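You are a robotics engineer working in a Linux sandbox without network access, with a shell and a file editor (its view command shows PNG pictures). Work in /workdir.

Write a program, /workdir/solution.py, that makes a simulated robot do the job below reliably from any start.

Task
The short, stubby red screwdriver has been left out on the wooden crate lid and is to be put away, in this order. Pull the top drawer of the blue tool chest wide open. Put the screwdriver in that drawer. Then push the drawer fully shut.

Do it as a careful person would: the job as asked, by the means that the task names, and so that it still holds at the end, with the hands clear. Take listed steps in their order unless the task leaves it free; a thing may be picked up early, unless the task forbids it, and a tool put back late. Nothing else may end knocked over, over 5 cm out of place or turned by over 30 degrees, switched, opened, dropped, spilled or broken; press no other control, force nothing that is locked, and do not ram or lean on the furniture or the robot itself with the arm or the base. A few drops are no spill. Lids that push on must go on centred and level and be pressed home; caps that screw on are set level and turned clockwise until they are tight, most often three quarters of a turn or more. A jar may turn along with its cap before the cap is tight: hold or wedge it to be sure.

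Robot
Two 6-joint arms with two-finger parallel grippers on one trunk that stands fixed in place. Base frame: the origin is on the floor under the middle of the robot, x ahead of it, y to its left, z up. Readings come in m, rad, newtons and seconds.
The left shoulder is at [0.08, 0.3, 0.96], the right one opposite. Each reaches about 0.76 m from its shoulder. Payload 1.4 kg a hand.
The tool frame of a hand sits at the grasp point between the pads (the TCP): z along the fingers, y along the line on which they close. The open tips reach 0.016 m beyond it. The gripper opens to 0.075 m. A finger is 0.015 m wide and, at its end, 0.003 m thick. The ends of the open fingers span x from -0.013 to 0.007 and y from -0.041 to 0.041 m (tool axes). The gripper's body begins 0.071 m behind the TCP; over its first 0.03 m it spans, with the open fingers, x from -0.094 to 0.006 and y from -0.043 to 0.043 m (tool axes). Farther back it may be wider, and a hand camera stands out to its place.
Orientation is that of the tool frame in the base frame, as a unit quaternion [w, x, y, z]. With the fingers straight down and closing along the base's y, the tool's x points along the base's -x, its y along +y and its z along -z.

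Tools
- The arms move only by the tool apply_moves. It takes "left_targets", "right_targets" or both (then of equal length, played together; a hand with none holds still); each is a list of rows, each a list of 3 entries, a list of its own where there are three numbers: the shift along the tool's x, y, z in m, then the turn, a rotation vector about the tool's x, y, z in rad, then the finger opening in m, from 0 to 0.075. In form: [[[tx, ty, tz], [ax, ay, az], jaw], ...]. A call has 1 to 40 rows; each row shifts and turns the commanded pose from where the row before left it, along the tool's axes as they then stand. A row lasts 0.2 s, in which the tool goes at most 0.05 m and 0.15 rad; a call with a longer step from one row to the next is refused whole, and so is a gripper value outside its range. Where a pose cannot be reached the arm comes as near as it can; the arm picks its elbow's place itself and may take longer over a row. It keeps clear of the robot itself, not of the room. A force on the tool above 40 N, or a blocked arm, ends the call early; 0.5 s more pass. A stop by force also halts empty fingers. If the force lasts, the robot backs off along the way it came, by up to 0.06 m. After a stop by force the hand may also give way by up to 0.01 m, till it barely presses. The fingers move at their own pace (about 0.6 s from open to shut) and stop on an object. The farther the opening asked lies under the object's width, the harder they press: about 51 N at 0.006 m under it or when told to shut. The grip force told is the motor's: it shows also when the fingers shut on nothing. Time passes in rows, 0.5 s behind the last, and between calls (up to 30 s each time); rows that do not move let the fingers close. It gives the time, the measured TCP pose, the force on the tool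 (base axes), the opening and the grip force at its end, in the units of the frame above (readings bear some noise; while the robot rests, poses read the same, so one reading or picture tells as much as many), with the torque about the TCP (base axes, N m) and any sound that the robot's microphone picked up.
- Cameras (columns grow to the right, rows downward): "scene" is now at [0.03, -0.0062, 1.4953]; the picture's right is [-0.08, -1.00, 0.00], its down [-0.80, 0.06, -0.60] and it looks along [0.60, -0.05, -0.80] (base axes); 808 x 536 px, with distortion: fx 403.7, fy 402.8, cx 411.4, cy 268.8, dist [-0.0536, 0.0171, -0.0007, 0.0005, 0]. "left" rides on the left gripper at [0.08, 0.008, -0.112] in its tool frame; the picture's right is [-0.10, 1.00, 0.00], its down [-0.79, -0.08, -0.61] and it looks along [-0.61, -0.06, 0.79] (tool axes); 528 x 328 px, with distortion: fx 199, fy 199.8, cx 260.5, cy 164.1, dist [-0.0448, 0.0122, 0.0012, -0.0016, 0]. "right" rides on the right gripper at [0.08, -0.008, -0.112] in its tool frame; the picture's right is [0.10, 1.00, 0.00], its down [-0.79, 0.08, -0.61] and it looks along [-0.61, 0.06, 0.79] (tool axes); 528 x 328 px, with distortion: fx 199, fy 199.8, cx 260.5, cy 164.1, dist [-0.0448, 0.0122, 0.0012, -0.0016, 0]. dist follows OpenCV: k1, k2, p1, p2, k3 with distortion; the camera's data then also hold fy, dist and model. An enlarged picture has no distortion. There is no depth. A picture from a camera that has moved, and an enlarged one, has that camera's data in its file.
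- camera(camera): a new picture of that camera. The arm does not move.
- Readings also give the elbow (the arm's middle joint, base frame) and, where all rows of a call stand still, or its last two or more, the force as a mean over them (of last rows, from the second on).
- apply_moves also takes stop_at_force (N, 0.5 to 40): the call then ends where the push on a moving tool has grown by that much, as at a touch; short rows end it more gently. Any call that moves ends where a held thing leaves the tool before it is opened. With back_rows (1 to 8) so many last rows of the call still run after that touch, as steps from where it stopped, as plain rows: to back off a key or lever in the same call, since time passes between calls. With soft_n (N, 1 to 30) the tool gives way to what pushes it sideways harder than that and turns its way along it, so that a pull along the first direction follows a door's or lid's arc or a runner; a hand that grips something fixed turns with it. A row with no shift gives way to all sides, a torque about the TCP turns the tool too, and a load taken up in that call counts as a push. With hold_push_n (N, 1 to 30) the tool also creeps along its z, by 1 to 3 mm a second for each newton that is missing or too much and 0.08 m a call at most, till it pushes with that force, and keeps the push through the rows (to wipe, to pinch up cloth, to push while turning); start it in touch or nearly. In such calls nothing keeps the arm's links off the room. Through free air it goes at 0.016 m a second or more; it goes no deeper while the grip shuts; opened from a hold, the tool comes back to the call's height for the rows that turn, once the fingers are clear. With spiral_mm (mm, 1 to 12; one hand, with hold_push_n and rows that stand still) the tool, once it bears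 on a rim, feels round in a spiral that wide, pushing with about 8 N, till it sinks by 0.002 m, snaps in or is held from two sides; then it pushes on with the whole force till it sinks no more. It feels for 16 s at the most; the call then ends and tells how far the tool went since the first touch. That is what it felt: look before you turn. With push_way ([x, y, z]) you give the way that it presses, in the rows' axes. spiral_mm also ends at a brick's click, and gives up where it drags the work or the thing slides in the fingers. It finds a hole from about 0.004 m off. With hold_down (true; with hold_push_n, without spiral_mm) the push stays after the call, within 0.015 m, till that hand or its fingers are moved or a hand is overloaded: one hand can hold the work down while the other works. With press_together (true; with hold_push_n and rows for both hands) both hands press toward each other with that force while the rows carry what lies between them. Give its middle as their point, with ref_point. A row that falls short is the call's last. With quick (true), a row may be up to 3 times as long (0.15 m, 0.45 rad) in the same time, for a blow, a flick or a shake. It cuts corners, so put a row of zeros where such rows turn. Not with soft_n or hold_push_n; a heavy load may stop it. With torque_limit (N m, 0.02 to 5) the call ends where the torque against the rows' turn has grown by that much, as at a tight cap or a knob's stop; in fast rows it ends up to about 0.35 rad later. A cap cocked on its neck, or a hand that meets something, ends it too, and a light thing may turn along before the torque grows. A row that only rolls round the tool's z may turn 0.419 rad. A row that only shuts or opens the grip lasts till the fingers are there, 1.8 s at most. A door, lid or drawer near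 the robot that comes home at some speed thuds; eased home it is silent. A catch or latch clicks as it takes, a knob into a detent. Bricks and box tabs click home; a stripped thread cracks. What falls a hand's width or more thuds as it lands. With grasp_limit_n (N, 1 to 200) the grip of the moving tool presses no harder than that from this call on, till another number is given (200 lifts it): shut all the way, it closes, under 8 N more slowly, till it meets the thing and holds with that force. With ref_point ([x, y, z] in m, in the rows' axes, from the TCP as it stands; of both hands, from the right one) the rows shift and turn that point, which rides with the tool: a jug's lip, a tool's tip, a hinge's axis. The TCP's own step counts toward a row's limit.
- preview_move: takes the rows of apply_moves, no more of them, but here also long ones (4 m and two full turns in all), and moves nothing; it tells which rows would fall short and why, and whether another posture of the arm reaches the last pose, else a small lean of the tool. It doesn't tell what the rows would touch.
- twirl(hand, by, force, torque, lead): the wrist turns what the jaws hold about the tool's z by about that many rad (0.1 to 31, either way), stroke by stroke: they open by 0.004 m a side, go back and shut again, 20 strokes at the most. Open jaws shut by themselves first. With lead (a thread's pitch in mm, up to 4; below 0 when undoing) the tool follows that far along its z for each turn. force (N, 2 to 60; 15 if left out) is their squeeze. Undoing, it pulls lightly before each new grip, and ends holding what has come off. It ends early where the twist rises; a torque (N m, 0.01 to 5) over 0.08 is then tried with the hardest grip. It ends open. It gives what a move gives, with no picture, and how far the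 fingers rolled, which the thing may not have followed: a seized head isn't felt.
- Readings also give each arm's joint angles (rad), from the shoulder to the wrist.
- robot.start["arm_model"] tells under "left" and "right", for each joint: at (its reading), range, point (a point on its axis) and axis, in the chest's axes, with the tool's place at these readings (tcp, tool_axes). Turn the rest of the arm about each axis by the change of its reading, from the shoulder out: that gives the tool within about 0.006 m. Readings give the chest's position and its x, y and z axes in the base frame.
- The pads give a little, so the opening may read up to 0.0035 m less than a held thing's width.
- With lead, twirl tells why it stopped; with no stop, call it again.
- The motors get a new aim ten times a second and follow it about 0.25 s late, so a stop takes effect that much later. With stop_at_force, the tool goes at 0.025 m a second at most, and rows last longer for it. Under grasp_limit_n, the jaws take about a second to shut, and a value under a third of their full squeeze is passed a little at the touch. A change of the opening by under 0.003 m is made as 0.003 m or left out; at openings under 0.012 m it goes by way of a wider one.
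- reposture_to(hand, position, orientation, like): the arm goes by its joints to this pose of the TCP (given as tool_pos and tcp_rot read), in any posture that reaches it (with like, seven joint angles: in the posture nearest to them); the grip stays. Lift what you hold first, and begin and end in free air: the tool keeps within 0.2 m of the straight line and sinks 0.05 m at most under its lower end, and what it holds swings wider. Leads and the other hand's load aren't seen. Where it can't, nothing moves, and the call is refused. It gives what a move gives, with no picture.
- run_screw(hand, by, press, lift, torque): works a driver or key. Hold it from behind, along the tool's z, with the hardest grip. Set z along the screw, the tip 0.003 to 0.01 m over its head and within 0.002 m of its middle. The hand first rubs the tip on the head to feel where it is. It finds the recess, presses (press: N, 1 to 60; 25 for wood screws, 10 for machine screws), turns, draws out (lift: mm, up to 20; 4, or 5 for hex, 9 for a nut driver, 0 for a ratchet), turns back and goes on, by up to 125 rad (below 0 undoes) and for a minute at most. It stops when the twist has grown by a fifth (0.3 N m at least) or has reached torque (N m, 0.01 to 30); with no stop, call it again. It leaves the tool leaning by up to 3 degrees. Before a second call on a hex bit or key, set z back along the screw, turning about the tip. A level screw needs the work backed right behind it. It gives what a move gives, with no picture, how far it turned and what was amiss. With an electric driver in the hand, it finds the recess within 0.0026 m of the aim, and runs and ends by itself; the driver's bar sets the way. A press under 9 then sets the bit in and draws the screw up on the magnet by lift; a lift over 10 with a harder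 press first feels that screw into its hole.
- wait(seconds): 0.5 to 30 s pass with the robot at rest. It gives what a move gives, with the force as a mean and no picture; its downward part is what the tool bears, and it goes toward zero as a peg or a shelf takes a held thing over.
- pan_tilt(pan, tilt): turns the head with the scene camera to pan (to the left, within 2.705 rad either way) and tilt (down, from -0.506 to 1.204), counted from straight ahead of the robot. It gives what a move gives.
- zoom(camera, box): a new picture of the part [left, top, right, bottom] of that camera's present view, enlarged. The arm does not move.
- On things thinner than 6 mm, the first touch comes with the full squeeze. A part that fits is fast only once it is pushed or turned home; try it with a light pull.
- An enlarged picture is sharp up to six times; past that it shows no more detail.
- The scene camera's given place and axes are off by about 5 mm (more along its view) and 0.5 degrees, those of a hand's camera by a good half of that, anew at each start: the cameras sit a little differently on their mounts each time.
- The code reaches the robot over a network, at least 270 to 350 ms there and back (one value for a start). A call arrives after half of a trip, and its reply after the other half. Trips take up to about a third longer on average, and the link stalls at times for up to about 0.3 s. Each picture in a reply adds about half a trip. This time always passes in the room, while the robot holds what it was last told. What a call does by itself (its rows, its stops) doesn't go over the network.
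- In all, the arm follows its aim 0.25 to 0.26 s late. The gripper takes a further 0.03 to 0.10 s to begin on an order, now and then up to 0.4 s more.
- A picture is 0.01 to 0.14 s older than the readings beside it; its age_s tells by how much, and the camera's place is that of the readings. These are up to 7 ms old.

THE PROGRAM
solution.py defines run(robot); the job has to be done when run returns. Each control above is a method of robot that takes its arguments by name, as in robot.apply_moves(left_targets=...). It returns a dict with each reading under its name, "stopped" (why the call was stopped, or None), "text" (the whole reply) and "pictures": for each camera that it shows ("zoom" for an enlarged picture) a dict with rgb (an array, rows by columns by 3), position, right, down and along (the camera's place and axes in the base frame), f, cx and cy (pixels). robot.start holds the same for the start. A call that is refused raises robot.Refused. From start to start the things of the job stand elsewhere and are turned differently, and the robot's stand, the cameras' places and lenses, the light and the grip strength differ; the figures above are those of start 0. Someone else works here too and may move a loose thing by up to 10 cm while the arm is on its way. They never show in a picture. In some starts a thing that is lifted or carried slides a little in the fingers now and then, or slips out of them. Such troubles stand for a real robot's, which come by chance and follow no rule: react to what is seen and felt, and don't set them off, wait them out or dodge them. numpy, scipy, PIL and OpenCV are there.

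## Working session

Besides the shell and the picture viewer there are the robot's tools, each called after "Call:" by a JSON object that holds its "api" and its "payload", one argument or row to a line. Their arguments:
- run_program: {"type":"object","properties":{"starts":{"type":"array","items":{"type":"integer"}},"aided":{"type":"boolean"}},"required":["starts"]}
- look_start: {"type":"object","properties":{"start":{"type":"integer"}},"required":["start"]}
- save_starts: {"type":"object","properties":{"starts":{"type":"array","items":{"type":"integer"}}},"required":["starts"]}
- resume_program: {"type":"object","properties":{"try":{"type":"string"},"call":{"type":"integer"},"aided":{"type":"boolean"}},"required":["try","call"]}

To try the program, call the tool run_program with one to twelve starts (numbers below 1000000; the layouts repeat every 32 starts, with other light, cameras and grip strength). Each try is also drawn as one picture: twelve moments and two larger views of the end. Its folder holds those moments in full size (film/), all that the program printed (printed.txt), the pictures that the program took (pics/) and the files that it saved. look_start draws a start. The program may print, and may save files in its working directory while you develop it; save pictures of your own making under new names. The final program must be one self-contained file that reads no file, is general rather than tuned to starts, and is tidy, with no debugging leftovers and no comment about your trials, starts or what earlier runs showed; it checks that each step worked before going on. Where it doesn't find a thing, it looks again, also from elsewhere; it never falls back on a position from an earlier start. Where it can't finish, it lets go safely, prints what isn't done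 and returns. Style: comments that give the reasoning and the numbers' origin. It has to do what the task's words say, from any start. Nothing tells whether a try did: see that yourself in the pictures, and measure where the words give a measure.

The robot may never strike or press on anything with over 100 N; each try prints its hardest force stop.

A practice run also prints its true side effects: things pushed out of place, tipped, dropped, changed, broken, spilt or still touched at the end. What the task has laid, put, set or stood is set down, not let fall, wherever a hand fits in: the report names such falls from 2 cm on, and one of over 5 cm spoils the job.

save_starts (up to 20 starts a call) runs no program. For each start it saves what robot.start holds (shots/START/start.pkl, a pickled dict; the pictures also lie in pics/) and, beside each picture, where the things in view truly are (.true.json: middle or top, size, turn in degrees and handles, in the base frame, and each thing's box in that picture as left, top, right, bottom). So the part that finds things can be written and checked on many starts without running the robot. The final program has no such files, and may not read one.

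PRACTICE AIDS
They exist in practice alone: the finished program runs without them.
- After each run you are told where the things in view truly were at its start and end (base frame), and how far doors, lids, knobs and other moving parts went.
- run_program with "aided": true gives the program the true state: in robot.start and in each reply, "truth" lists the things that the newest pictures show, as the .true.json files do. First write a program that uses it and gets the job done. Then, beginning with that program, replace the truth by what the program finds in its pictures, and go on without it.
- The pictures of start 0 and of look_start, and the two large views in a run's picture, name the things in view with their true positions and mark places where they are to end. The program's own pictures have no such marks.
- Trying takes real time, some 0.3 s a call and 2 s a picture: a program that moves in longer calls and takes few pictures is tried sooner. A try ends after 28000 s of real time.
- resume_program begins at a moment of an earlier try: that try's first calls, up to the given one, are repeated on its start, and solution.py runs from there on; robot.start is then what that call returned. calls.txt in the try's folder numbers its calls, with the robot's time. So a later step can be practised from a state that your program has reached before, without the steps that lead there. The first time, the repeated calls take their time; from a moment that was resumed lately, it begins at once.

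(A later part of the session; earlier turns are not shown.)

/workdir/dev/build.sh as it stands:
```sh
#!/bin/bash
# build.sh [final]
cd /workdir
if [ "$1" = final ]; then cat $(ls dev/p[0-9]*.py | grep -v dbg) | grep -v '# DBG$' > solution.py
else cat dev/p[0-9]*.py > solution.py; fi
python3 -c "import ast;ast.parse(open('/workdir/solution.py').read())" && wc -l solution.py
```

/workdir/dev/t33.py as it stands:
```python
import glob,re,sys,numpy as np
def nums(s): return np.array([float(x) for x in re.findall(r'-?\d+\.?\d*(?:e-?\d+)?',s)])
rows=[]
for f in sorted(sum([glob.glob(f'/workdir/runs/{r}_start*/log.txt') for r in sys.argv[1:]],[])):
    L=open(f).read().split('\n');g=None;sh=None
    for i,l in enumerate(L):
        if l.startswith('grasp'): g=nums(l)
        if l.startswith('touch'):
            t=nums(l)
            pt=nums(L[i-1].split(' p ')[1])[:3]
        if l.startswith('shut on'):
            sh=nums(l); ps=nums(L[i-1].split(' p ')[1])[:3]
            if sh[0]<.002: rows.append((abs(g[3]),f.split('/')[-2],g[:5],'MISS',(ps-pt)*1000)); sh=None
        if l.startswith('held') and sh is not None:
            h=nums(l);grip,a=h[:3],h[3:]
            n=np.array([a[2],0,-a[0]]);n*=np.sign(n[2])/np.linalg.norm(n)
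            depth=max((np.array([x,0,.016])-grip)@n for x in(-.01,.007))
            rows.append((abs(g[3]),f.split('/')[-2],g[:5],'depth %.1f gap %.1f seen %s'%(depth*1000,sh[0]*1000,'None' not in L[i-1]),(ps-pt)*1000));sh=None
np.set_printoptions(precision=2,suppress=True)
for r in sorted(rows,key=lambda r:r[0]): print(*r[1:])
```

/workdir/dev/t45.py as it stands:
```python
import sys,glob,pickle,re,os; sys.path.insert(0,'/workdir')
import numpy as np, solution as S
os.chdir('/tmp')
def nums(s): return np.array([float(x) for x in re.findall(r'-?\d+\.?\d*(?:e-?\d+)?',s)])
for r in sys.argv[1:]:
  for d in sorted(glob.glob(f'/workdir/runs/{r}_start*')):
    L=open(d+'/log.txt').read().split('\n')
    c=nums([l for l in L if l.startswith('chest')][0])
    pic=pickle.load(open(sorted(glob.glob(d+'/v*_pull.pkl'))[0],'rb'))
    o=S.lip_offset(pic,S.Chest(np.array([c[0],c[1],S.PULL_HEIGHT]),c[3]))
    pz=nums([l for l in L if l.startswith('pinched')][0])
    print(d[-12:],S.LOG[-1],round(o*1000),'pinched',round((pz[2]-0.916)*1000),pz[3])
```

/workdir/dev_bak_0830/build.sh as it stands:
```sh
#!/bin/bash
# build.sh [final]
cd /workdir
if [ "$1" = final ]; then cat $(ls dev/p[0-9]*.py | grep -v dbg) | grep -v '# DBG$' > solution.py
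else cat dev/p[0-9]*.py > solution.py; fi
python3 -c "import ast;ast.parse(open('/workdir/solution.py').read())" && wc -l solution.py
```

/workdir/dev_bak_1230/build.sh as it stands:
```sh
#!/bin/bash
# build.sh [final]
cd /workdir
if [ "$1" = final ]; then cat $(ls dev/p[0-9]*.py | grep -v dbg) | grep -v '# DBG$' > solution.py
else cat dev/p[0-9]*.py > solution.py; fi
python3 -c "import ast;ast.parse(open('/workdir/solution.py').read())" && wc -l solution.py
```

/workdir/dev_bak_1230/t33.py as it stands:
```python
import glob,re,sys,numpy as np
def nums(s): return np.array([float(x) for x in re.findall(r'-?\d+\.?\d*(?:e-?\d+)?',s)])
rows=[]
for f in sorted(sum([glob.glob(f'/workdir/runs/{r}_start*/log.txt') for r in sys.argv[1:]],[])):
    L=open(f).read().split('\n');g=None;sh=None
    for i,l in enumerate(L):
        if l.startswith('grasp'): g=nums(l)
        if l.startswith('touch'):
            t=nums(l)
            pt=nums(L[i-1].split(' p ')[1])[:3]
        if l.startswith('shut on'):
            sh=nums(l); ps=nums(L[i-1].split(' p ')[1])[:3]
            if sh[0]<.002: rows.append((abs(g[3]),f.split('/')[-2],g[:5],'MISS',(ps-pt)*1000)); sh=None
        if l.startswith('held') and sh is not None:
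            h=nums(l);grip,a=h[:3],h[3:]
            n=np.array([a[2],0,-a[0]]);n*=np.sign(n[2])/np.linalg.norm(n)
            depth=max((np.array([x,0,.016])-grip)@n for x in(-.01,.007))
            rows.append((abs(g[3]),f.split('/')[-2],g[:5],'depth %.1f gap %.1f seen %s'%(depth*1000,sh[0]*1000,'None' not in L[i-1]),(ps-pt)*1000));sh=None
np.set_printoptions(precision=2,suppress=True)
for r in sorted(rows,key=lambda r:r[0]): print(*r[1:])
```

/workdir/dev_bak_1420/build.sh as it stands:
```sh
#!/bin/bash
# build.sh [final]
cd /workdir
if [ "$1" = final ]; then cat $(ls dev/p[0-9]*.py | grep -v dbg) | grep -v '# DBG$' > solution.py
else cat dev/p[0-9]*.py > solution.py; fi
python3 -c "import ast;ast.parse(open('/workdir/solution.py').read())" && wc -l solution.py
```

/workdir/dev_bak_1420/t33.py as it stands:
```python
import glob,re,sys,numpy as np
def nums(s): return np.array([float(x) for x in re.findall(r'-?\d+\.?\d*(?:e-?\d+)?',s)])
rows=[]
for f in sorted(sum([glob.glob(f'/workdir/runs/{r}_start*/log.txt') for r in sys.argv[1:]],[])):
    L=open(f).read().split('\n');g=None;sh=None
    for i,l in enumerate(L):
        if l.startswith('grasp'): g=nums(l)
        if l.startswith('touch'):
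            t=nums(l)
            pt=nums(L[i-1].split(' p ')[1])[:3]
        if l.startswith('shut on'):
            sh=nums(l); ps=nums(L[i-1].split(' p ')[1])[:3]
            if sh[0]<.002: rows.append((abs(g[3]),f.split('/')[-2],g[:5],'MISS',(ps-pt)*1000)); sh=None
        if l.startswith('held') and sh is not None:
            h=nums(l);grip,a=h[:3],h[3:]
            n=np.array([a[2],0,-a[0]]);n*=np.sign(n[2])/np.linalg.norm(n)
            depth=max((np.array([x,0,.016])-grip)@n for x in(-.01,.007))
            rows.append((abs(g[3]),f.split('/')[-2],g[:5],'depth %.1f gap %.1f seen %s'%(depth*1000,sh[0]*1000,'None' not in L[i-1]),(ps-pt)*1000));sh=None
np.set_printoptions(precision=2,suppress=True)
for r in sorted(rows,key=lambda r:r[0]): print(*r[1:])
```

Call:
{"api": "run_program", "payload": {
  "starts": [275,262,263]
}}

```text
start 275: the program ran to its end; ended at 171 s after 106 calls; force stops 0; side effects: none; picture: runs/031_start275/film.png
truly, at the start (base frame, m): top tool chest drawer middle [0.961, -0.21, 0.872], slid to 0.0 (shut 0.0, open 0.375); stubby screwdriver middle [0.69, 0.412, 0.816], turned 44.0 degrees
truly, at the end (base frame, m): top tool chest drawer middle [0.961, -0.21, 0.872], slid to 0.0001 (shut 0.0, open 0.375); stubby screwdriver middle [0.69, 0.412, 0.816], turned 44.0 degrees
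truly, parts that move: top tool chest drawer slides from 0 (shut) to 375 (open) mm: 0 at the start, 0 to 375 on the way, 0.1 at the end; second tool chest drawer slides from 0 (shut) to 375 (open) mm: 0 at the start, 0 to 0 on the way, 0 at the end; third tool chest drawer slides from 0 (shut) to 375 (open) mm: 0 at the start, 0 to 0 on the way, 0 at the end; fourth tool chest drawer slides from 0 (shut) to 375 (open) mm: 0 at the start, 0 to 0 on the way, 0 at the end
['lip 1.2815 0.0260', 'pinched [ 0.7914 -0.2332  0.9391] 0.0290', 'pinched [ 0.4286 -0.2363  0.9353] 0.0338', 'pinched [ 0.7798 -0.2351  0.9389] 0.0304']

start 262: the program ran to its end; ended at 123 s after 81 calls; force stops 1, the hardest at 40 N; side effects: none; picture: runs/031_start262/film.png
truly, at the start (base frame, m): top tool chest drawer middle [0.961, -0.36, 0.872], slid to 0.0 (shut 0.0, open 0.375); adjustable spanner middle [0.64, 0.647, 0.808], turned -65.0 degrees; steel parts dish middle [0.78, 0.517, 0.821], turned -90.0 degrees
truly, at the end (base frame, m): top tool chest drawer middle [0.96, -0.36, 0.872], slid to 0.0008 (shut 0.0, open 0.375); stubby screwdriver middle [0.624, 0.438, 0.816], turned 97.0 degrees; adjustable spanner middle [0.64, 0.647, 0.808], turned -65.0 degrees
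truly, parts that move: top tool chest drawer slides from 0 (shut) to 375 (open) mm: 0 at the start, 0 to 375 on the way, 0.8 at the end; second tool chest drawer slides from 0 (shut) to 375 (open) mm: 0 at the start, 0 to 0 on the way, 0 at the end; third tool chest drawer slides from 0 (shut) to 375 (open) mm: 0 at the start, 0 to 0 on the way, 0 at the end; fourth tool chest drawer slides from 0 (shut) to 375 (open) mm: 0 at the start, 0 to 0 on the way, 0 at the end
['lip 1.2145 -0.0170', 'pinched [ 0.8196 -0.3994  0.9023] 0.0267', 'pinched [ 0.4417 -0.4     0.8995] 0.0278']

start 263: the program ran to its end; ended at 117 s after 80 calls; force stops 0; side effects: none; picture: runs/031_start263/film.png
truly, at the start (base frame, m): top tool chest drawer middle [0.911, -0.21, 0.872], slid to 0.0 (shut 0.0, open 0.375); stubby screwdriver middle [0.614, 0.485, 0.816], turned -112.0 degrees; bronze bush middle [0.8, 0.45, 0.832], slid to 0.0 (shut 0.0, open 0.012); rod gland middle [0.8, 0.45, 0.815], turned -90.0 degrees
truly, at the end (base frame, m): top tool chest drawer middle [0.911, -0.21, 0.872], slid to 0.0001 (shut 0.0, open 0.375); stubby screwdriver middle [0.614, 0.485, 0.816], turned -112.0 degrees; adjustable spanner middle [0.59, 0.794, 0.808], turned -65.0 degrees; nut driver middle [0.835, -0.212, 0.975], turned -91.0 degrees
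truly, parts that move: top tool chest drawer slides from 0 (shut) to 375 (open) mm: 0 at the start, 0 to 375 on the way, 0.1 at the end; bronze bush slides from 0 (shut) to 12 (open) mm: 0 at the start, 0 to 0 on the way, 0 at the end; second tool chest drawer slides from 0 (shut) to 375 (open) mm: 0 at the start, 0 to 0 on the way, 0 at the end; third tool chest drawer slides from 0 (shut) to 375 (open) mm: 0 at the start, 0 to 0 on the way, 0 at the end; fourth tool chest drawer slides from 0 (shut) to 375 (open) mm: 0 at the start, 0 to 0 on the way, 0 at the end
['lip 1.2597 0.0080', 'pinched [ 0.7533 -0.1518  0.9205] 0.0265', 'pinched [ 0.3914 -0.1602  0.9167] 0.0277']
```

```bash
cd /workdir; dev/build.sh; rm -rf dev_bak_1420; cp -r dev dev_bak_1540
```

```text
1262 solution.py
```

Call:
{"api": "run_program", "payload": {
  "starts": [275,307,279,280,281,282,283,284,285,286,287,288]
}}

```text
start 275: the program ran to its end; ended at 180 s after 100 calls; force stops 0; side effects: none; picture: runs/032_start275/film.png
truly, at the start (base frame, m): top tool chest drawer middle [0.961, -0.21, 0.872], slid to 0.0 (shut 0.0, open 0.375); stubby screwdriver middle [0.69, 0.412, 0.816], turned 44.0 degrees
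truly, at the end (base frame, m): top tool chest drawer middle [0.961, -0.21, 0.872], slid to 0.0001 (shut 0.0, open 0.375); stubby screwdriver middle [0.951, -0.108, 0.869], turned -62.0 degrees
truly, parts that move: top tool chest drawer slides from 0 (shut) to 375 (open) mm: 0 at the start, 0 to 375 on the way, 0.1 at the end; second tool chest drawer slides from 0 (shut) to 375 (open) mm: 0 at the start, 0 to 0 on the way, 0 at the end; third tool chest drawer slides from 0 (shut) to 375 (open) mm: 0 at the start, 0 to 0 on the way, 0 at the end; fourth tool chest drawer slides from 0 (shut) to 375 (open) mm: 0 at the start, 0 to 0 on the way, 0 at the end; bronze bush slides from 0 (shut) to 12 (open) mm: 0 at the start, 0 to 0 on the way, 0 at the end; press ram slides from 0 (shut) to 60 (open) mm: -0 at the start, -0 to -0 on the way, -0 at the end; press button slides from 0 (shut) to 6 (open) mm: -0 at the start, -0 to -0 on the way, -0 at the end
The screwdriver is in the top drawer, and the drawer is shut.

start 307: the program ran to its end; ended at 154 s after 91 calls; force stops 0; side effects: none; picture: runs/032_start307/film.png
truly, at the start (base frame, m): top tool chest drawer middle [0.961, -0.21, 0.872], slid to 0.0 (shut 0.0, open 0.375); stubby screwdriver middle [0.69, 0.412, 0.816], turned 44.0 degrees
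truly, at the end (base frame, m): top tool chest drawer middle [0.961, -0.21, 0.872], slid to 0.0002 (shut 0.0, open 0.375); stubby screwdriver middle [0.965, 0.014, 0.868], turned -77.0 degrees
truly, parts that move: top tool chest drawer slides from 0 (shut) to 375 (open) mm: 0 at the start, 0 to 375 on the way, 0.2 at the end; second tool chest drawer slides from 0 (shut) to 375 (open) mm: 0 at the start, 0 to 0 on the way, 0 at the end; third tool chest drawer slides from 0 (shut) to 375 (open) mm: 0 at the start, 0 to 0 on the way, 0 at the end; fourth tool chest drawer slides from 0 (shut) to 375 (open) mm: 0 at the start, 0 to 0 on the way, 0 at the end; bronze bush slides from 0 (shut) to 12 (open) mm: 0 at the start, 0 to 0 on the way, 0 at the end; press ram slides from 0 (shut) to 60 (open) mm: -0 at the start, -0 to -0 on the way, -0 at the end; press button slides from 0 (shut) to 6 (open) mm: -0 at the start, -0 to -0 on the way, -0 at the end
The screwdriver is in the top drawer, and the drawer is shut.

start 279: the program ran to its end; ended at 149 s after 92 calls; force stops 0; side effects: none; picture: runs/032_start279/film.png
truly, at the start (base frame, m): top tool chest drawer middle [0.861, -0.26, 0.872], slid to 0.0 (shut 0.0, open 0.375); stubby screwdriver middle [0.657, 0.382, 0.816], turned -168.0 degrees; bronze bush middle [0.75, 0.4, 0.832], slid to 0.0 (shut 0.0, open 0.012); rod gland middle [0.75, 0.4, 0.815], turned -90.0 degrees; nut driver middle [0.785, -0.262, 0.975], turned -91.0 degrees; steel parts dish middle [0.733, 0.58, 0.821], turned -90.0 degrees
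truly, at the end (base frame, m): top tool chest drawer middle [0.861, -0.26, 0.872], slid to 0.0 (shut 0.0, open 0.375); stubby screwdriver middle [0.836, -0.099, 0.869], turned 104.0 degrees; top tool chest drawer inside top [0.951, -0.26, 0.852], turned -90.0 degrees; nut driver middle [0.785, -0.262, 0.975], turned -91.0 degrees; bronze bush middle [0.75, 0.4, 0.832], slid to 0.0 (shut 0.0, open 0.012); steel parts dish middle [0.733, 0.58, 0.821], turned -90.0 degrees; rod gland middle [0.75, 0.4, 0.815], turned -90.0 degrees
truly, parts that move: top tool chest drawer slides from 0 (shut) to 375 (open) mm: 0 at the start, 0 to 375 on the way, 0 at the end; bronze bush slides from 0 (shut) to 12 (open) mm: 0 at the start, 0 to 0 on the way, 0 at the end; second tool chest drawer slides from 0 (shut) to 375 (open) mm: 0 at the start, 0 to 0 on the way, 0 at the end; third tool chest drawer slides from 0 (shut) to 375 (open) mm: 0 at the start, 0 to 0 on the way, 0 at the end; fourth tool chest drawer slides from 0 (shut) to 375 (open) mm: 0 at the start, 0 to 0 on the way, 0 at the end; press button slides from 0 (shut) to 6 (open) mm: -0 at the start, -0 to -0 on the way, -0 at the end; press ram slides from 0 (shut) to 60 (open) mm: -0 at the start, -0 to -0 on the way, -0 at the end; pressure knob turns from 0 (shut) to 270 (open) degrees: 0 at the start, 0 to 0 on the way, 0 at the end
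The screwdriver is in the top drawer, and the drawer is shut.

start 280: the program ran to its end; ended at 158 s after 91 calls; force stops 0; side effects: none; picture: runs/032_start280/film.png
truly, at the start (base frame, m): top tool chest drawer middle [0.911, -0.21, 0.872], slid to 0.0 (shut 0.0, open 0.375); stubby screwdriver middle [0.564, 0.506, 0.816], turned 105.0 degrees; bronze bush middle [0.8, 0.45, 0.832], slid to 0.0 (shut 0.0, open 0.012); rod gland middle [0.8, 0.45, 0.815], turned -90.0 degrees
truly, at the end (base frame, m): top tool chest drawer middle [0.911, -0.21, 0.872], slid to 0.0001 (shut 0.0, open 0.375); stubby screwdriver middle [0.89, 0.015, 0.868], turned -91.0 degrees; nut driver middle [0.835, -0.212, 0.975], turned -91.0 degrees
truly, parts that move: top tool chest drawer slides from 0 (shut) to 375 (open) mm: 0 at the start, 0 to 375 on the way, 0.1 at the end; bronze bush slides from 0 (shut) to 12 (open) mm: 0 at the start, 0 to 0 on the way, 0 at the end; second tool chest drawer slides from 0 (shut) to 375 (open) mm: 0 at the start, 0 to 0 on the way, 0 at the end; third tool chest drawer slides from 0 (shut) to 375 (open) mm: 0 at the start, 0 to 0 on the way, 0 at the end; fourth tool chest drawer slides from 0 (shut) to 375 (open) mm: 0 at the start, 0 to 0 on the way, 0 at the end; press button slides from 0 (shut) to 6 (open) mm: -0 at the start, -0 to -0 on the way, -0 at the end; press ram slides from 0 (shut) to 60 (open) mm: -0 at the start, -0 to -0 on the way, -0 at the end
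The screwdriver is in the top drawer, and the drawer is shut.

start 281: the program ran to its end; ended at 186 s after 103 calls; force stops 0; side effects: none; picture: runs/032_start281/film.png
truly, at the start (base frame, m): top tool chest drawer middle [0.911, -0.26, 0.872], slid to 0.0 (shut 0.0, open 0.375); stubby screwdriver middle [0.604, 0.502, 0.816], turned -43.0 degrees; bronze bush middle [0.8, 0.4, 0.832], slid to 0.0 (shut 0.0, open 0.012); rod gland middle [0.8, 0.4, 0.815], turned -90.0 degrees; nut driver middle [0.835, -0.262, 0.975], turned -91.0 degrees
truly, at the end (base frame, m): top tool chest drawer middle [0.911, -0.26, 0.872], slid to 0.0 (shut 0.0, open 0.375); stubby screwdriver middle [0.879, -0.207, 0.869], turned -84.0 degrees; adjustable spanner middle [0.611, 0.709, 0.808], turned -63.0 degrees; nut driver middle [0.835, -0.262, 0.975], turned -91.0 degrees; steel parts dish middle [0.752, 0.58, 0.821], turned -90.0 degrees
truly, parts that move: top tool chest drawer slides from 0 (shut) to 375 (open) mm: 0 at the start, 0 to 375 on the way, 0 at the end; bronze bush slides from 0 (shut) to 12 (open) mm: 0 at the start, 0 to 0 on the way, 0 at the end; second tool chest drawer slides from 0 (shut) to 375 (open) mm: 0 at the start, 0 to 0 on the way, 0 at the end; third tool chest drawer slides from 0 (shut) to 375 (open) mm: 0 at the start, 0 to 0 on the way, 0 at the end; fourth tool chest drawer slides from 0 (shut) to 375 (open) mm: 0 at the start, 0 to 0 on the way, 0 at the end; press button slides from 0 (shut) to 6 (open) mm: -0 at the start, -0 to -0 on the way, -0 at the end; press ram slides from 0 (shut) to 60 (open) mm: -0 at the start, -0 to -0 on the way, -0 at the end
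The screwdriver is in the top drawer, and the drawer is shut.

start 282: the program ran to its end; ended at 160 s after 97 calls; force stops 0; side effects: none; picture: runs/032_start282/film.png
truly, at the start (base frame, m): top tool chest drawer middle [0.911, -0.26, 0.872], slid to 0.0 (shut 0.0, open 0.375); bronze bush middle [0.8, 0.4, 0.832], slid to 0.0 (shut 0.0, open 0.012); rod gland middle [0.8, 0.4, 0.815], turned -90.0 degrees; nut driver middle [0.835, -0.262, 0.975], turned -91.0 degrees
truly, at the end (base frame, m): top tool chest drawer middle [0.911, -0.26, 0.872], slid to 0.0001 (shut 0.0, open 0.375); stubby screwdriver middle [0.899, -0.11, 0.868], turned 95.0 degrees; top tool chest drawer inside top [1.001, -0.26, 0.852], turned -90.0 degrees; adjustable spanner middle [0.643, 0.71, 0.808], turned -65.0 degrees; nut driver middle [0.835, -0.262, 0.975], turned -91.0 degrees
truly, parts that move: top tool chest drawer slides from 0 (shut) to 375 (open) mm: 0 at the start, 0 to 375 on the way, 0.1 at the end; bronze bush slides from 0 (shut) to 12 (open) mm: 0 at the start, 0 to 0 on the way, 0 at the end; second tool chest drawer slides from 0 (shut) to 375 (open) mm: 0 at the start, 0 to 0 on the way, 0 at the end; third tool chest drawer slides from 0 (shut) to 375 (open) mm: 0 at the start, 0 to 0 on the way, 0 at the end; fourth tool chest drawer slides from 0 (shut) to 375 (open) mm: 0 at the start, 0 to 0 on the way, 0 at the end; press button slides from 0 (shut) to 6 (open) mm: -0 at the start, -0 to -0 on the way, -0 at the end; press ram slides from 0 (shut) to 60 (open) mm: -0 at the start, -0 to -0 on the way, -0 at the end; pressure knob turns from 0 (shut) to 270 (open) degrees: 0 at the start, 0 to 0 on the way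, 0 at the end
The screwdriver is in the top drawer, and the drawer is shut.

start 283: the program ran to its end; ended at 167 s after 96 calls; force stops 0; side effects: none; picture: runs/032_start283/film.png
truly, at the start (base frame, m): top tool chest drawer middle [0.961, -0.26, 0.872], slid to 0.0 (shut 0.0, open 0.375); stubby screwdriver middle [0.703, 0.421, 0.816], turned 83.0 degrees
truly, at the end (base frame, m): top tool chest drawer middle [0.961, -0.26, 0.872], slid to 0.0 (shut 0.0, open 0.375); stubby screwdriver middle [0.965, -0.029, 0.868], turned -85.0 degrees
truly, parts that move: top tool chest drawer slides from 0 (shut) to 375 (open) mm: 0 at the start, 0 to 375 on the way, 0 at the end; second tool chest drawer slides from 0 (shut) to 375 (open) mm: 0 at the start, 0 to 0 on the way, 0 at the end; third tool chest drawer slides from 0 (shut) to 375 (open) mm: 0 at the start, 0 to 0 on the way, 0 at the end; fourth tool chest drawer slides from 0 (shut) to 375 (open) mm: 0 at the start, 0 to 0 on the way, 0 at the end; bronze bush slides from 0 (shut) to 12 (open) mm: 0 at the start, 0 to 0 on the way, 0 at the end; press button slides from 0 (shut) to 6 (open) mm: -0 at the start, -0 to -0 on the way, -0 at the end; press ram slides from 0 (shut) to 60 (open) mm: -0 at the start, -0 to -0 on the way, -0 at the end
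The screwdriver is in the top drawer, and the drawer is shut.

start 284: the program ran to its end; ended at 156 s after 94 calls; force stops 0; side effects: none; picture: runs/032_start284/film.png
truly, at the start (base frame, m): top tool chest drawer middle [0.961, -0.26, 0.872], slid to 0.0 (shut 0.0, open 0.375)
truly, at the end (base frame, m): top tool chest drawer middle [0.961, -0.26, 0.872], slid to 0.0001 (shut 0.0, open 0.375); stubby screwdriver middle [0.998, -0.044, 0.869], turned -77.0 degrees; adjustable spanner middle [0.64, 0.739, 0.808], turned -65.0 degrees
truly, parts that move: top tool chest drawer slides from 0 (shut) to 375 (open) mm: 0 at the start, 0 to 375 on the way, 0.1 at the end; second tool chest drawer slides from 0 (shut) to 375 (open) mm: 0 at the start, 0 to 0 on the way, 0 at the end; third tool chest drawer slides from 0 (shut) to 375 (open) mm: 0 at the start, 0 to 0 on the way, 0 at the end; fourth tool chest drawer slides from 0 (shut) to 375 (open) mm: 0 at the start, 0 to 0 on the way, 0 at the end; bronze bush slides from 0 (shut) to 12 (open) mm: 0 at the start, 0 to 0 on the way, 0 at the end; press button slides from 0 (shut) to 6 (open) mm: -0 at the start, -0 to -0 on the way, -0 at the end; press ram slides from 0 (shut) to 60 (open) mm: -0 at the start, -0 to -0 on the way, -0 at the end
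The screwdriver is in the top drawer, and the drawer is shut.

start 285: the program ran to its end; ended at 151 s after 93 calls; force stops 0; side effects: none; picture: runs/032_start285/film.png
truly, at the start (base frame, m): top tool chest drawer middle [0.961, -0.26, 0.872], slid to 0.0 (shut 0.0, open 0.375); stubby screwdriver middle [0.71, 0.355, 0.816], turned 38.0 degrees; adjustable spanner middle [0.64, 0.677, 0.808], turned -65.0 degrees
truly, at the end (base frame, m): top tool chest drawer middle [0.961, -0.26, 0.872], slid to 0.0001 (shut 0.0, open 0.375); stubby screwdriver middle [0.981, -0.148, 0.869], turned -65.0 degrees; adjustable spanner middle [0.64, 0.677, 0.808], turned -65.0 degrees
truly, parts that move: top tool chest drawer slides from 0 (shut) to 375 (open) mm: 0 at the start, 0 to 375 on the way, 0.1 at the end; second tool chest drawer slides from 0 (shut) to 375 (open) mm: 0 at the start, 0 to 0 on the way, 0 at the end; third tool chest drawer slides from 0 (shut) to 375 (open) mm: 0 at the start, 0 to 0 on the way, 0 at the end; fourth tool chest drawer slides from 0 (shut) to 375 (open) mm: 0 at the start, 0 to 0 on the way, 0 at the end; bronze bush slides from 0 (shut) to 12 (open) mm: 0 at the start, 0 to 0 on the way, 0 at the end; press ram slides from 0 (shut) to 60 (open) mm: -0 at the start, -0 to -0 on the way, -0 at the end; press button slides from 0 (shut) to 6 (open) mm: -0 at the start, -0 to -0 on the way, -0 at the end
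The screwdriver is in the top drawer, and the drawer is shut.

start 286: the program ran to its end; ended at 153 s after 95 calls; force stops 0; side effects: none; picture: runs/032_start286/film.png
truly, at the start (base frame, m): top tool chest drawer middle [0.961, -0.26, 0.872], slid to 0.0 (shut 0.0, open 0.375); stubby screwdriver middle [0.66, 0.356, 0.816], turned -150.0 degrees; adjustable spanner middle [0.64, 0.671, 0.808], turned -65.0 degrees
truly, at the end (base frame, m): top tool chest drawer middle [0.961, -0.26, 0.872], slid to 0.0001 (shut 0.0, open 0.375); stubby screwdriver middle [0.963, -0.014, 0.869], turned 88.0 degrees; adjustable spanner middle [0.64, 0.671, 0.808], turned -65.0 degrees; steel parts dish middle [0.78, 0.541, 0.821], turned -90.0 degrees
truly, parts that move: top tool chest drawer slides from 0 (shut) to 375 (open) mm: 0 at the start, 0 to 375 on the way, 0.1 at the end; second tool chest drawer slides from 0 (shut) to 375 (open) mm: 0 at the start, 0 to 0 on the way, 0 at the end; third tool chest drawer slides from 0 (shut) to 375 (open) mm: 0 at the start, 0 to 0 on the way, 0 at the end; fourth tool chest drawer slides from 0 (shut) to 375 (open) mm: 0 at the start, 0 to 0 on the way, 0 at the end; bronze bush slides from 0 (shut) to 12 (open) mm: 0 at the start, 0 to 0 on the way, 0 at the end; press button slides from 0 (shut) to 6 (open) mm: -0 at the start, -0 to -0 on the way, -0 at the end; press ram slides from 0 (shut) to 60 (open) mm: -0 at the start, -0 to -0 on the way, -0 at the end
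The screwdriver is in the top drawer, and the drawer is shut.

start 287: the program ran to its end; ended at 164 s after 92 calls; force stops 0; side effects: none; picture: runs/032_start287/film.png
truly, at the start (base frame, m): top tool chest drawer middle [0.911, -0.26, 0.872], slid to 0.0 (shut 0.0, open 0.375); stubby screwdriver middle [0.625, 0.343, 0.816], turned 82.0 degrees; bronze bush middle [0.8, 0.4, 0.832], slid to 0.0 (shut 0.0, open 0.012); rod gland middle [0.8, 0.4, 0.815], turned -90.0 degrees; nut driver middle [0.835, -0.262, 0.975], turned -91.0 degrees
truly, at the end (base frame, m): top tool chest drawer middle [0.911, -0.26, 0.872], slid to 0.0001 (shut 0.0, open 0.375); stubby screwdriver middle [0.903, -0.053, 0.868], turned -97.0 degrees; adjustable spanner middle [0.628, 0.71, 0.808], turned -65.0 degrees; nut driver middle [0.835, -0.262, 0.975], turned -91.0 degrees
truly, parts that move: top tool chest drawer slides from 0 (shut) to 375 (open) mm: 0 at the start, 0 to 375 on the way, 0.1 at the end; bronze bush slides from 0 (shut) to 12 (open) mm: 0 at the start, 0 to 0 on the way, 0 at the end; second tool chest drawer slides from 0 (shut) to 375 (open) mm: 0 at the start, 0 to 0 on the way, 0 at the end; third tool chest drawer slides from 0 (shut) to 375 (open) mm: 0 at the start, 0 to 0 on the way, 0 at the end; fourth tool chest drawer slides from 0 (shut) to 375 (open) mm: 0 at the start, 0 to 0 on the way, 0 at the end; press ram slides from 0 (shut) to 60 (open) mm: -0 at the start, -0 to -0 on the way, -0 at the end; press button slides from 0 (shut) to 6 (open) mm: -0 at the start, -0 to -0 on the way, -0 at the end
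The screwdriver is in the top drawer, and the drawer is shut.

start 288: the program ran to its end; ended at 168 s after 98 calls; force stops 0; side effects: none; picture: runs/032_start288/film.png
truly, at the start (base frame, m): top tool chest drawer middle [0.961, -0.36, 0.872], slid to 0.0 (shut 0.0, open 0.375); stubby screwdriver middle [0.67, 0.364, 0.816], turned -82.0 degrees; adjustable spanner middle [0.64, 0.639, 0.808], turned -65.0 degrees; steel parts dish middle [0.78, 0.509, 0.821], turned -90.0 degrees
truly, at the end (base frame, m): top tool chest drawer middle [0.961, -0.36, 0.872], slid to 0.0001 (shut 0.0, open 0.375); stubby screwdriver middle [0.981, -0.124, 0.869], turned -107.0 degrees; top tool chest drawer inside top [1.051, -0.36, 0.852], turned -90.0 degrees; adjustable spanner middle [0.64, 0.639, 0.808], turned -65.0 degrees; steel parts dish middle [0.78, 0.509, 0.821], turned -90.0 degrees
truly, parts that move: top tool chest drawer slides from 0 (shut) to 375 (open) mm: 0 at the start, 0 to 375 on the way, 0.1 at the end; second tool chest drawer slides from 0 (shut) to 375 (open) mm: 0 at the start, 0 to 0 on the way, 0 at the end; third tool chest drawer slides from 0 (shut) to 375 (open) mm: 0 at the start, 0 to 0 on the way, 0 at the end; fourth tool chest drawer slides from 0 (shut) to 375 (open) mm: 0 at the start, 0 to 0 on the way, 0 at the end; bronze bush slides from 0 (shut) to 12 (open) mm: 0 at the start, 0 to 0 on the way, 0 at the end; press button slides from 0 (shut) to 6 (open) mm: -0 at the start, -0 to -0 on the way, -0 at the end; press ram slides from 0 (shut) to 60 (open) mm: -0 at the start, -0 to -0 on the way, -0 at the end
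The screwdriver is in the top drawer, and the drawer is shut.
```

```bash
cd /workdir; ls dev; ls runs | tail -20; wc -l solution.py; cat dev/build.sh
```

```text
build.sh
cam.py
env.py
kin.py
lg.sh
mont.py
p00_head.py
p05_const.py
p10_geom.py
p20_shape.py
p30_cam.py
p40_see.py
p50_arm.py
p60_plan.py
p65_dbg.py
p70_job.py
t1.py
t10.py
t11.py
t12.py
t13.py
t14.py
t15.py
t16.py
t17.py
t18.py
t19.py
t2.py
t20.py
t21.py
t22.py
t23.py
t24.py
t25.py
t26.py
t27.py
t28.py
t29.py
t3.py
t30.py
t31.py
t32.py
t33.py
t34.py
t35.py
t36.py
t37.py
t38.py
t39.py
t4.py
t40.py
t41.py
t42.py
t43.py
t44.py
t45.py
t5.py
t6.py
t7.py
t8.py
t9.py
u.py
vs.py
x_batten.py
x_drag.py
x_far.py
x_pinch.py
x_regrasp.py
x_repinch.py
x_slid.py
029_start262
029_start264
029_start275
030_start264
030_start275
031_start262
031_start263
031_start275
032_start275
032_start279
032_start280
032_start281
032_start282
032_start283
032_start284
032_start285
032_start286
032_start287
032_start288
032_start307
1262 solution.py
#!/bin/bash
# build.sh [final]
cd /workdir
if [ "$1" = final ]; then cat $(ls dev/p[0-9]*.py | grep -v dbg) | grep -v '# DBG$' > solution.py
else cat dev/p[0-9]*.py > solution.py; fi
python3 -c "import ast;ast.parse(open('/workdir/solution.py').read())" && wc -l solution.py
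```

```bash
cd /workdir; python3 dev/t33.py 032; python3 dev/t43.py 32; python3 dev/t45.py 032
```

```text
032_start279 [180.   0.  40.   0.   0.] depth 13.2 gap 35.4 seen True [2.7 0.9 3.2]
032_start284 [ 0.  0. 25.  0.  0.] depth 12.0 gap 34.4 seen True [-3.7 -0.5  5.1]
032_start285 [ 0.  0. 45.  0.  0.] depth 10.9 gap 34.1 seen True [-2.3  0.3  2.6]
032_start286 [180.   0.  40.   0.   0.] depth 10.0 gap 35.7 seen True [-0.9  0.   5.1]
032_start307 [ 0.  0. 45.  0.  0.] depth 8.1 gap 35.2 seen True [-8.3  6.8  3.8]
032_start280 [  0.   0.   0. -10.   0.] depth 4.4 gap 33.4 seen True [-2.3 -0.6 -3. ]
032_start281 [ 0. 15. 45. 10.  0.] depth 7.1 gap 37.4 seen True [ 1.2  0.8 -1.2]
032_start282 [180.   0.  45.  10.   0.] depth 16.2 gap 33.8 seen True [ 1.7 -0.8 -0.8]
032_start275 [  0.   0.  45. -15.   0.] depth 7.0 gap 35.5 seen True [ 3.6  4.4 -2.3]
032_start287 [  0.   0.   0. -15.   0.] depth 3.5 gap 34.6 seen True [-1.2  0.6 -3.9]
032_start288 [ 0.  0.  0. 25.  0.] depth 7.2 gap 34.8 seen True [ 3.  -0.2 -4.2]
032_start283 [  0.   0.  20. -30.   0.] depth 5.5 gap 35.5 seen True [ 2.5 -0.8 -4.8]
032_start279 [180.   0.  40.   0.   0.] g35.4 | d13.2 | gap 33.5 t+15 | d11.6 | floor
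12
032_start275 lip 1.2769 0.0270 27 pinched 23 0.0292
032_start279 lip 1.2908 0.0070 7 pinched 7 0.025
032_start280 lip 1.2887 0.0080 8 pinched 6 0.0269
032_start281 lip 1.3168 0.0180 18 pinched 9 0.0252
032_start282 lip 1.2995 0.0030 3 pinched 0 0.0264
032_start283 lip 1.3392 0.0130 13 pinched 9 0.0281
032_start284 lip 1.2573 0.0190 19 pinched 14 0.0289
032_start285 lip 1.2570 0.0050 5 pinched 6 0.0281
032_start286 lip 1.3261 0.0220 22 pinched 12 0.0291
032_start287 lip 1.3284 0.0140 14 pinched 11 0.0278
032_start288 lip 1.2790 -0.0060 -6 pinched -5 0.027
032_start307 lip 1.2862 0.0260 26 pinched 24 0.0294
```

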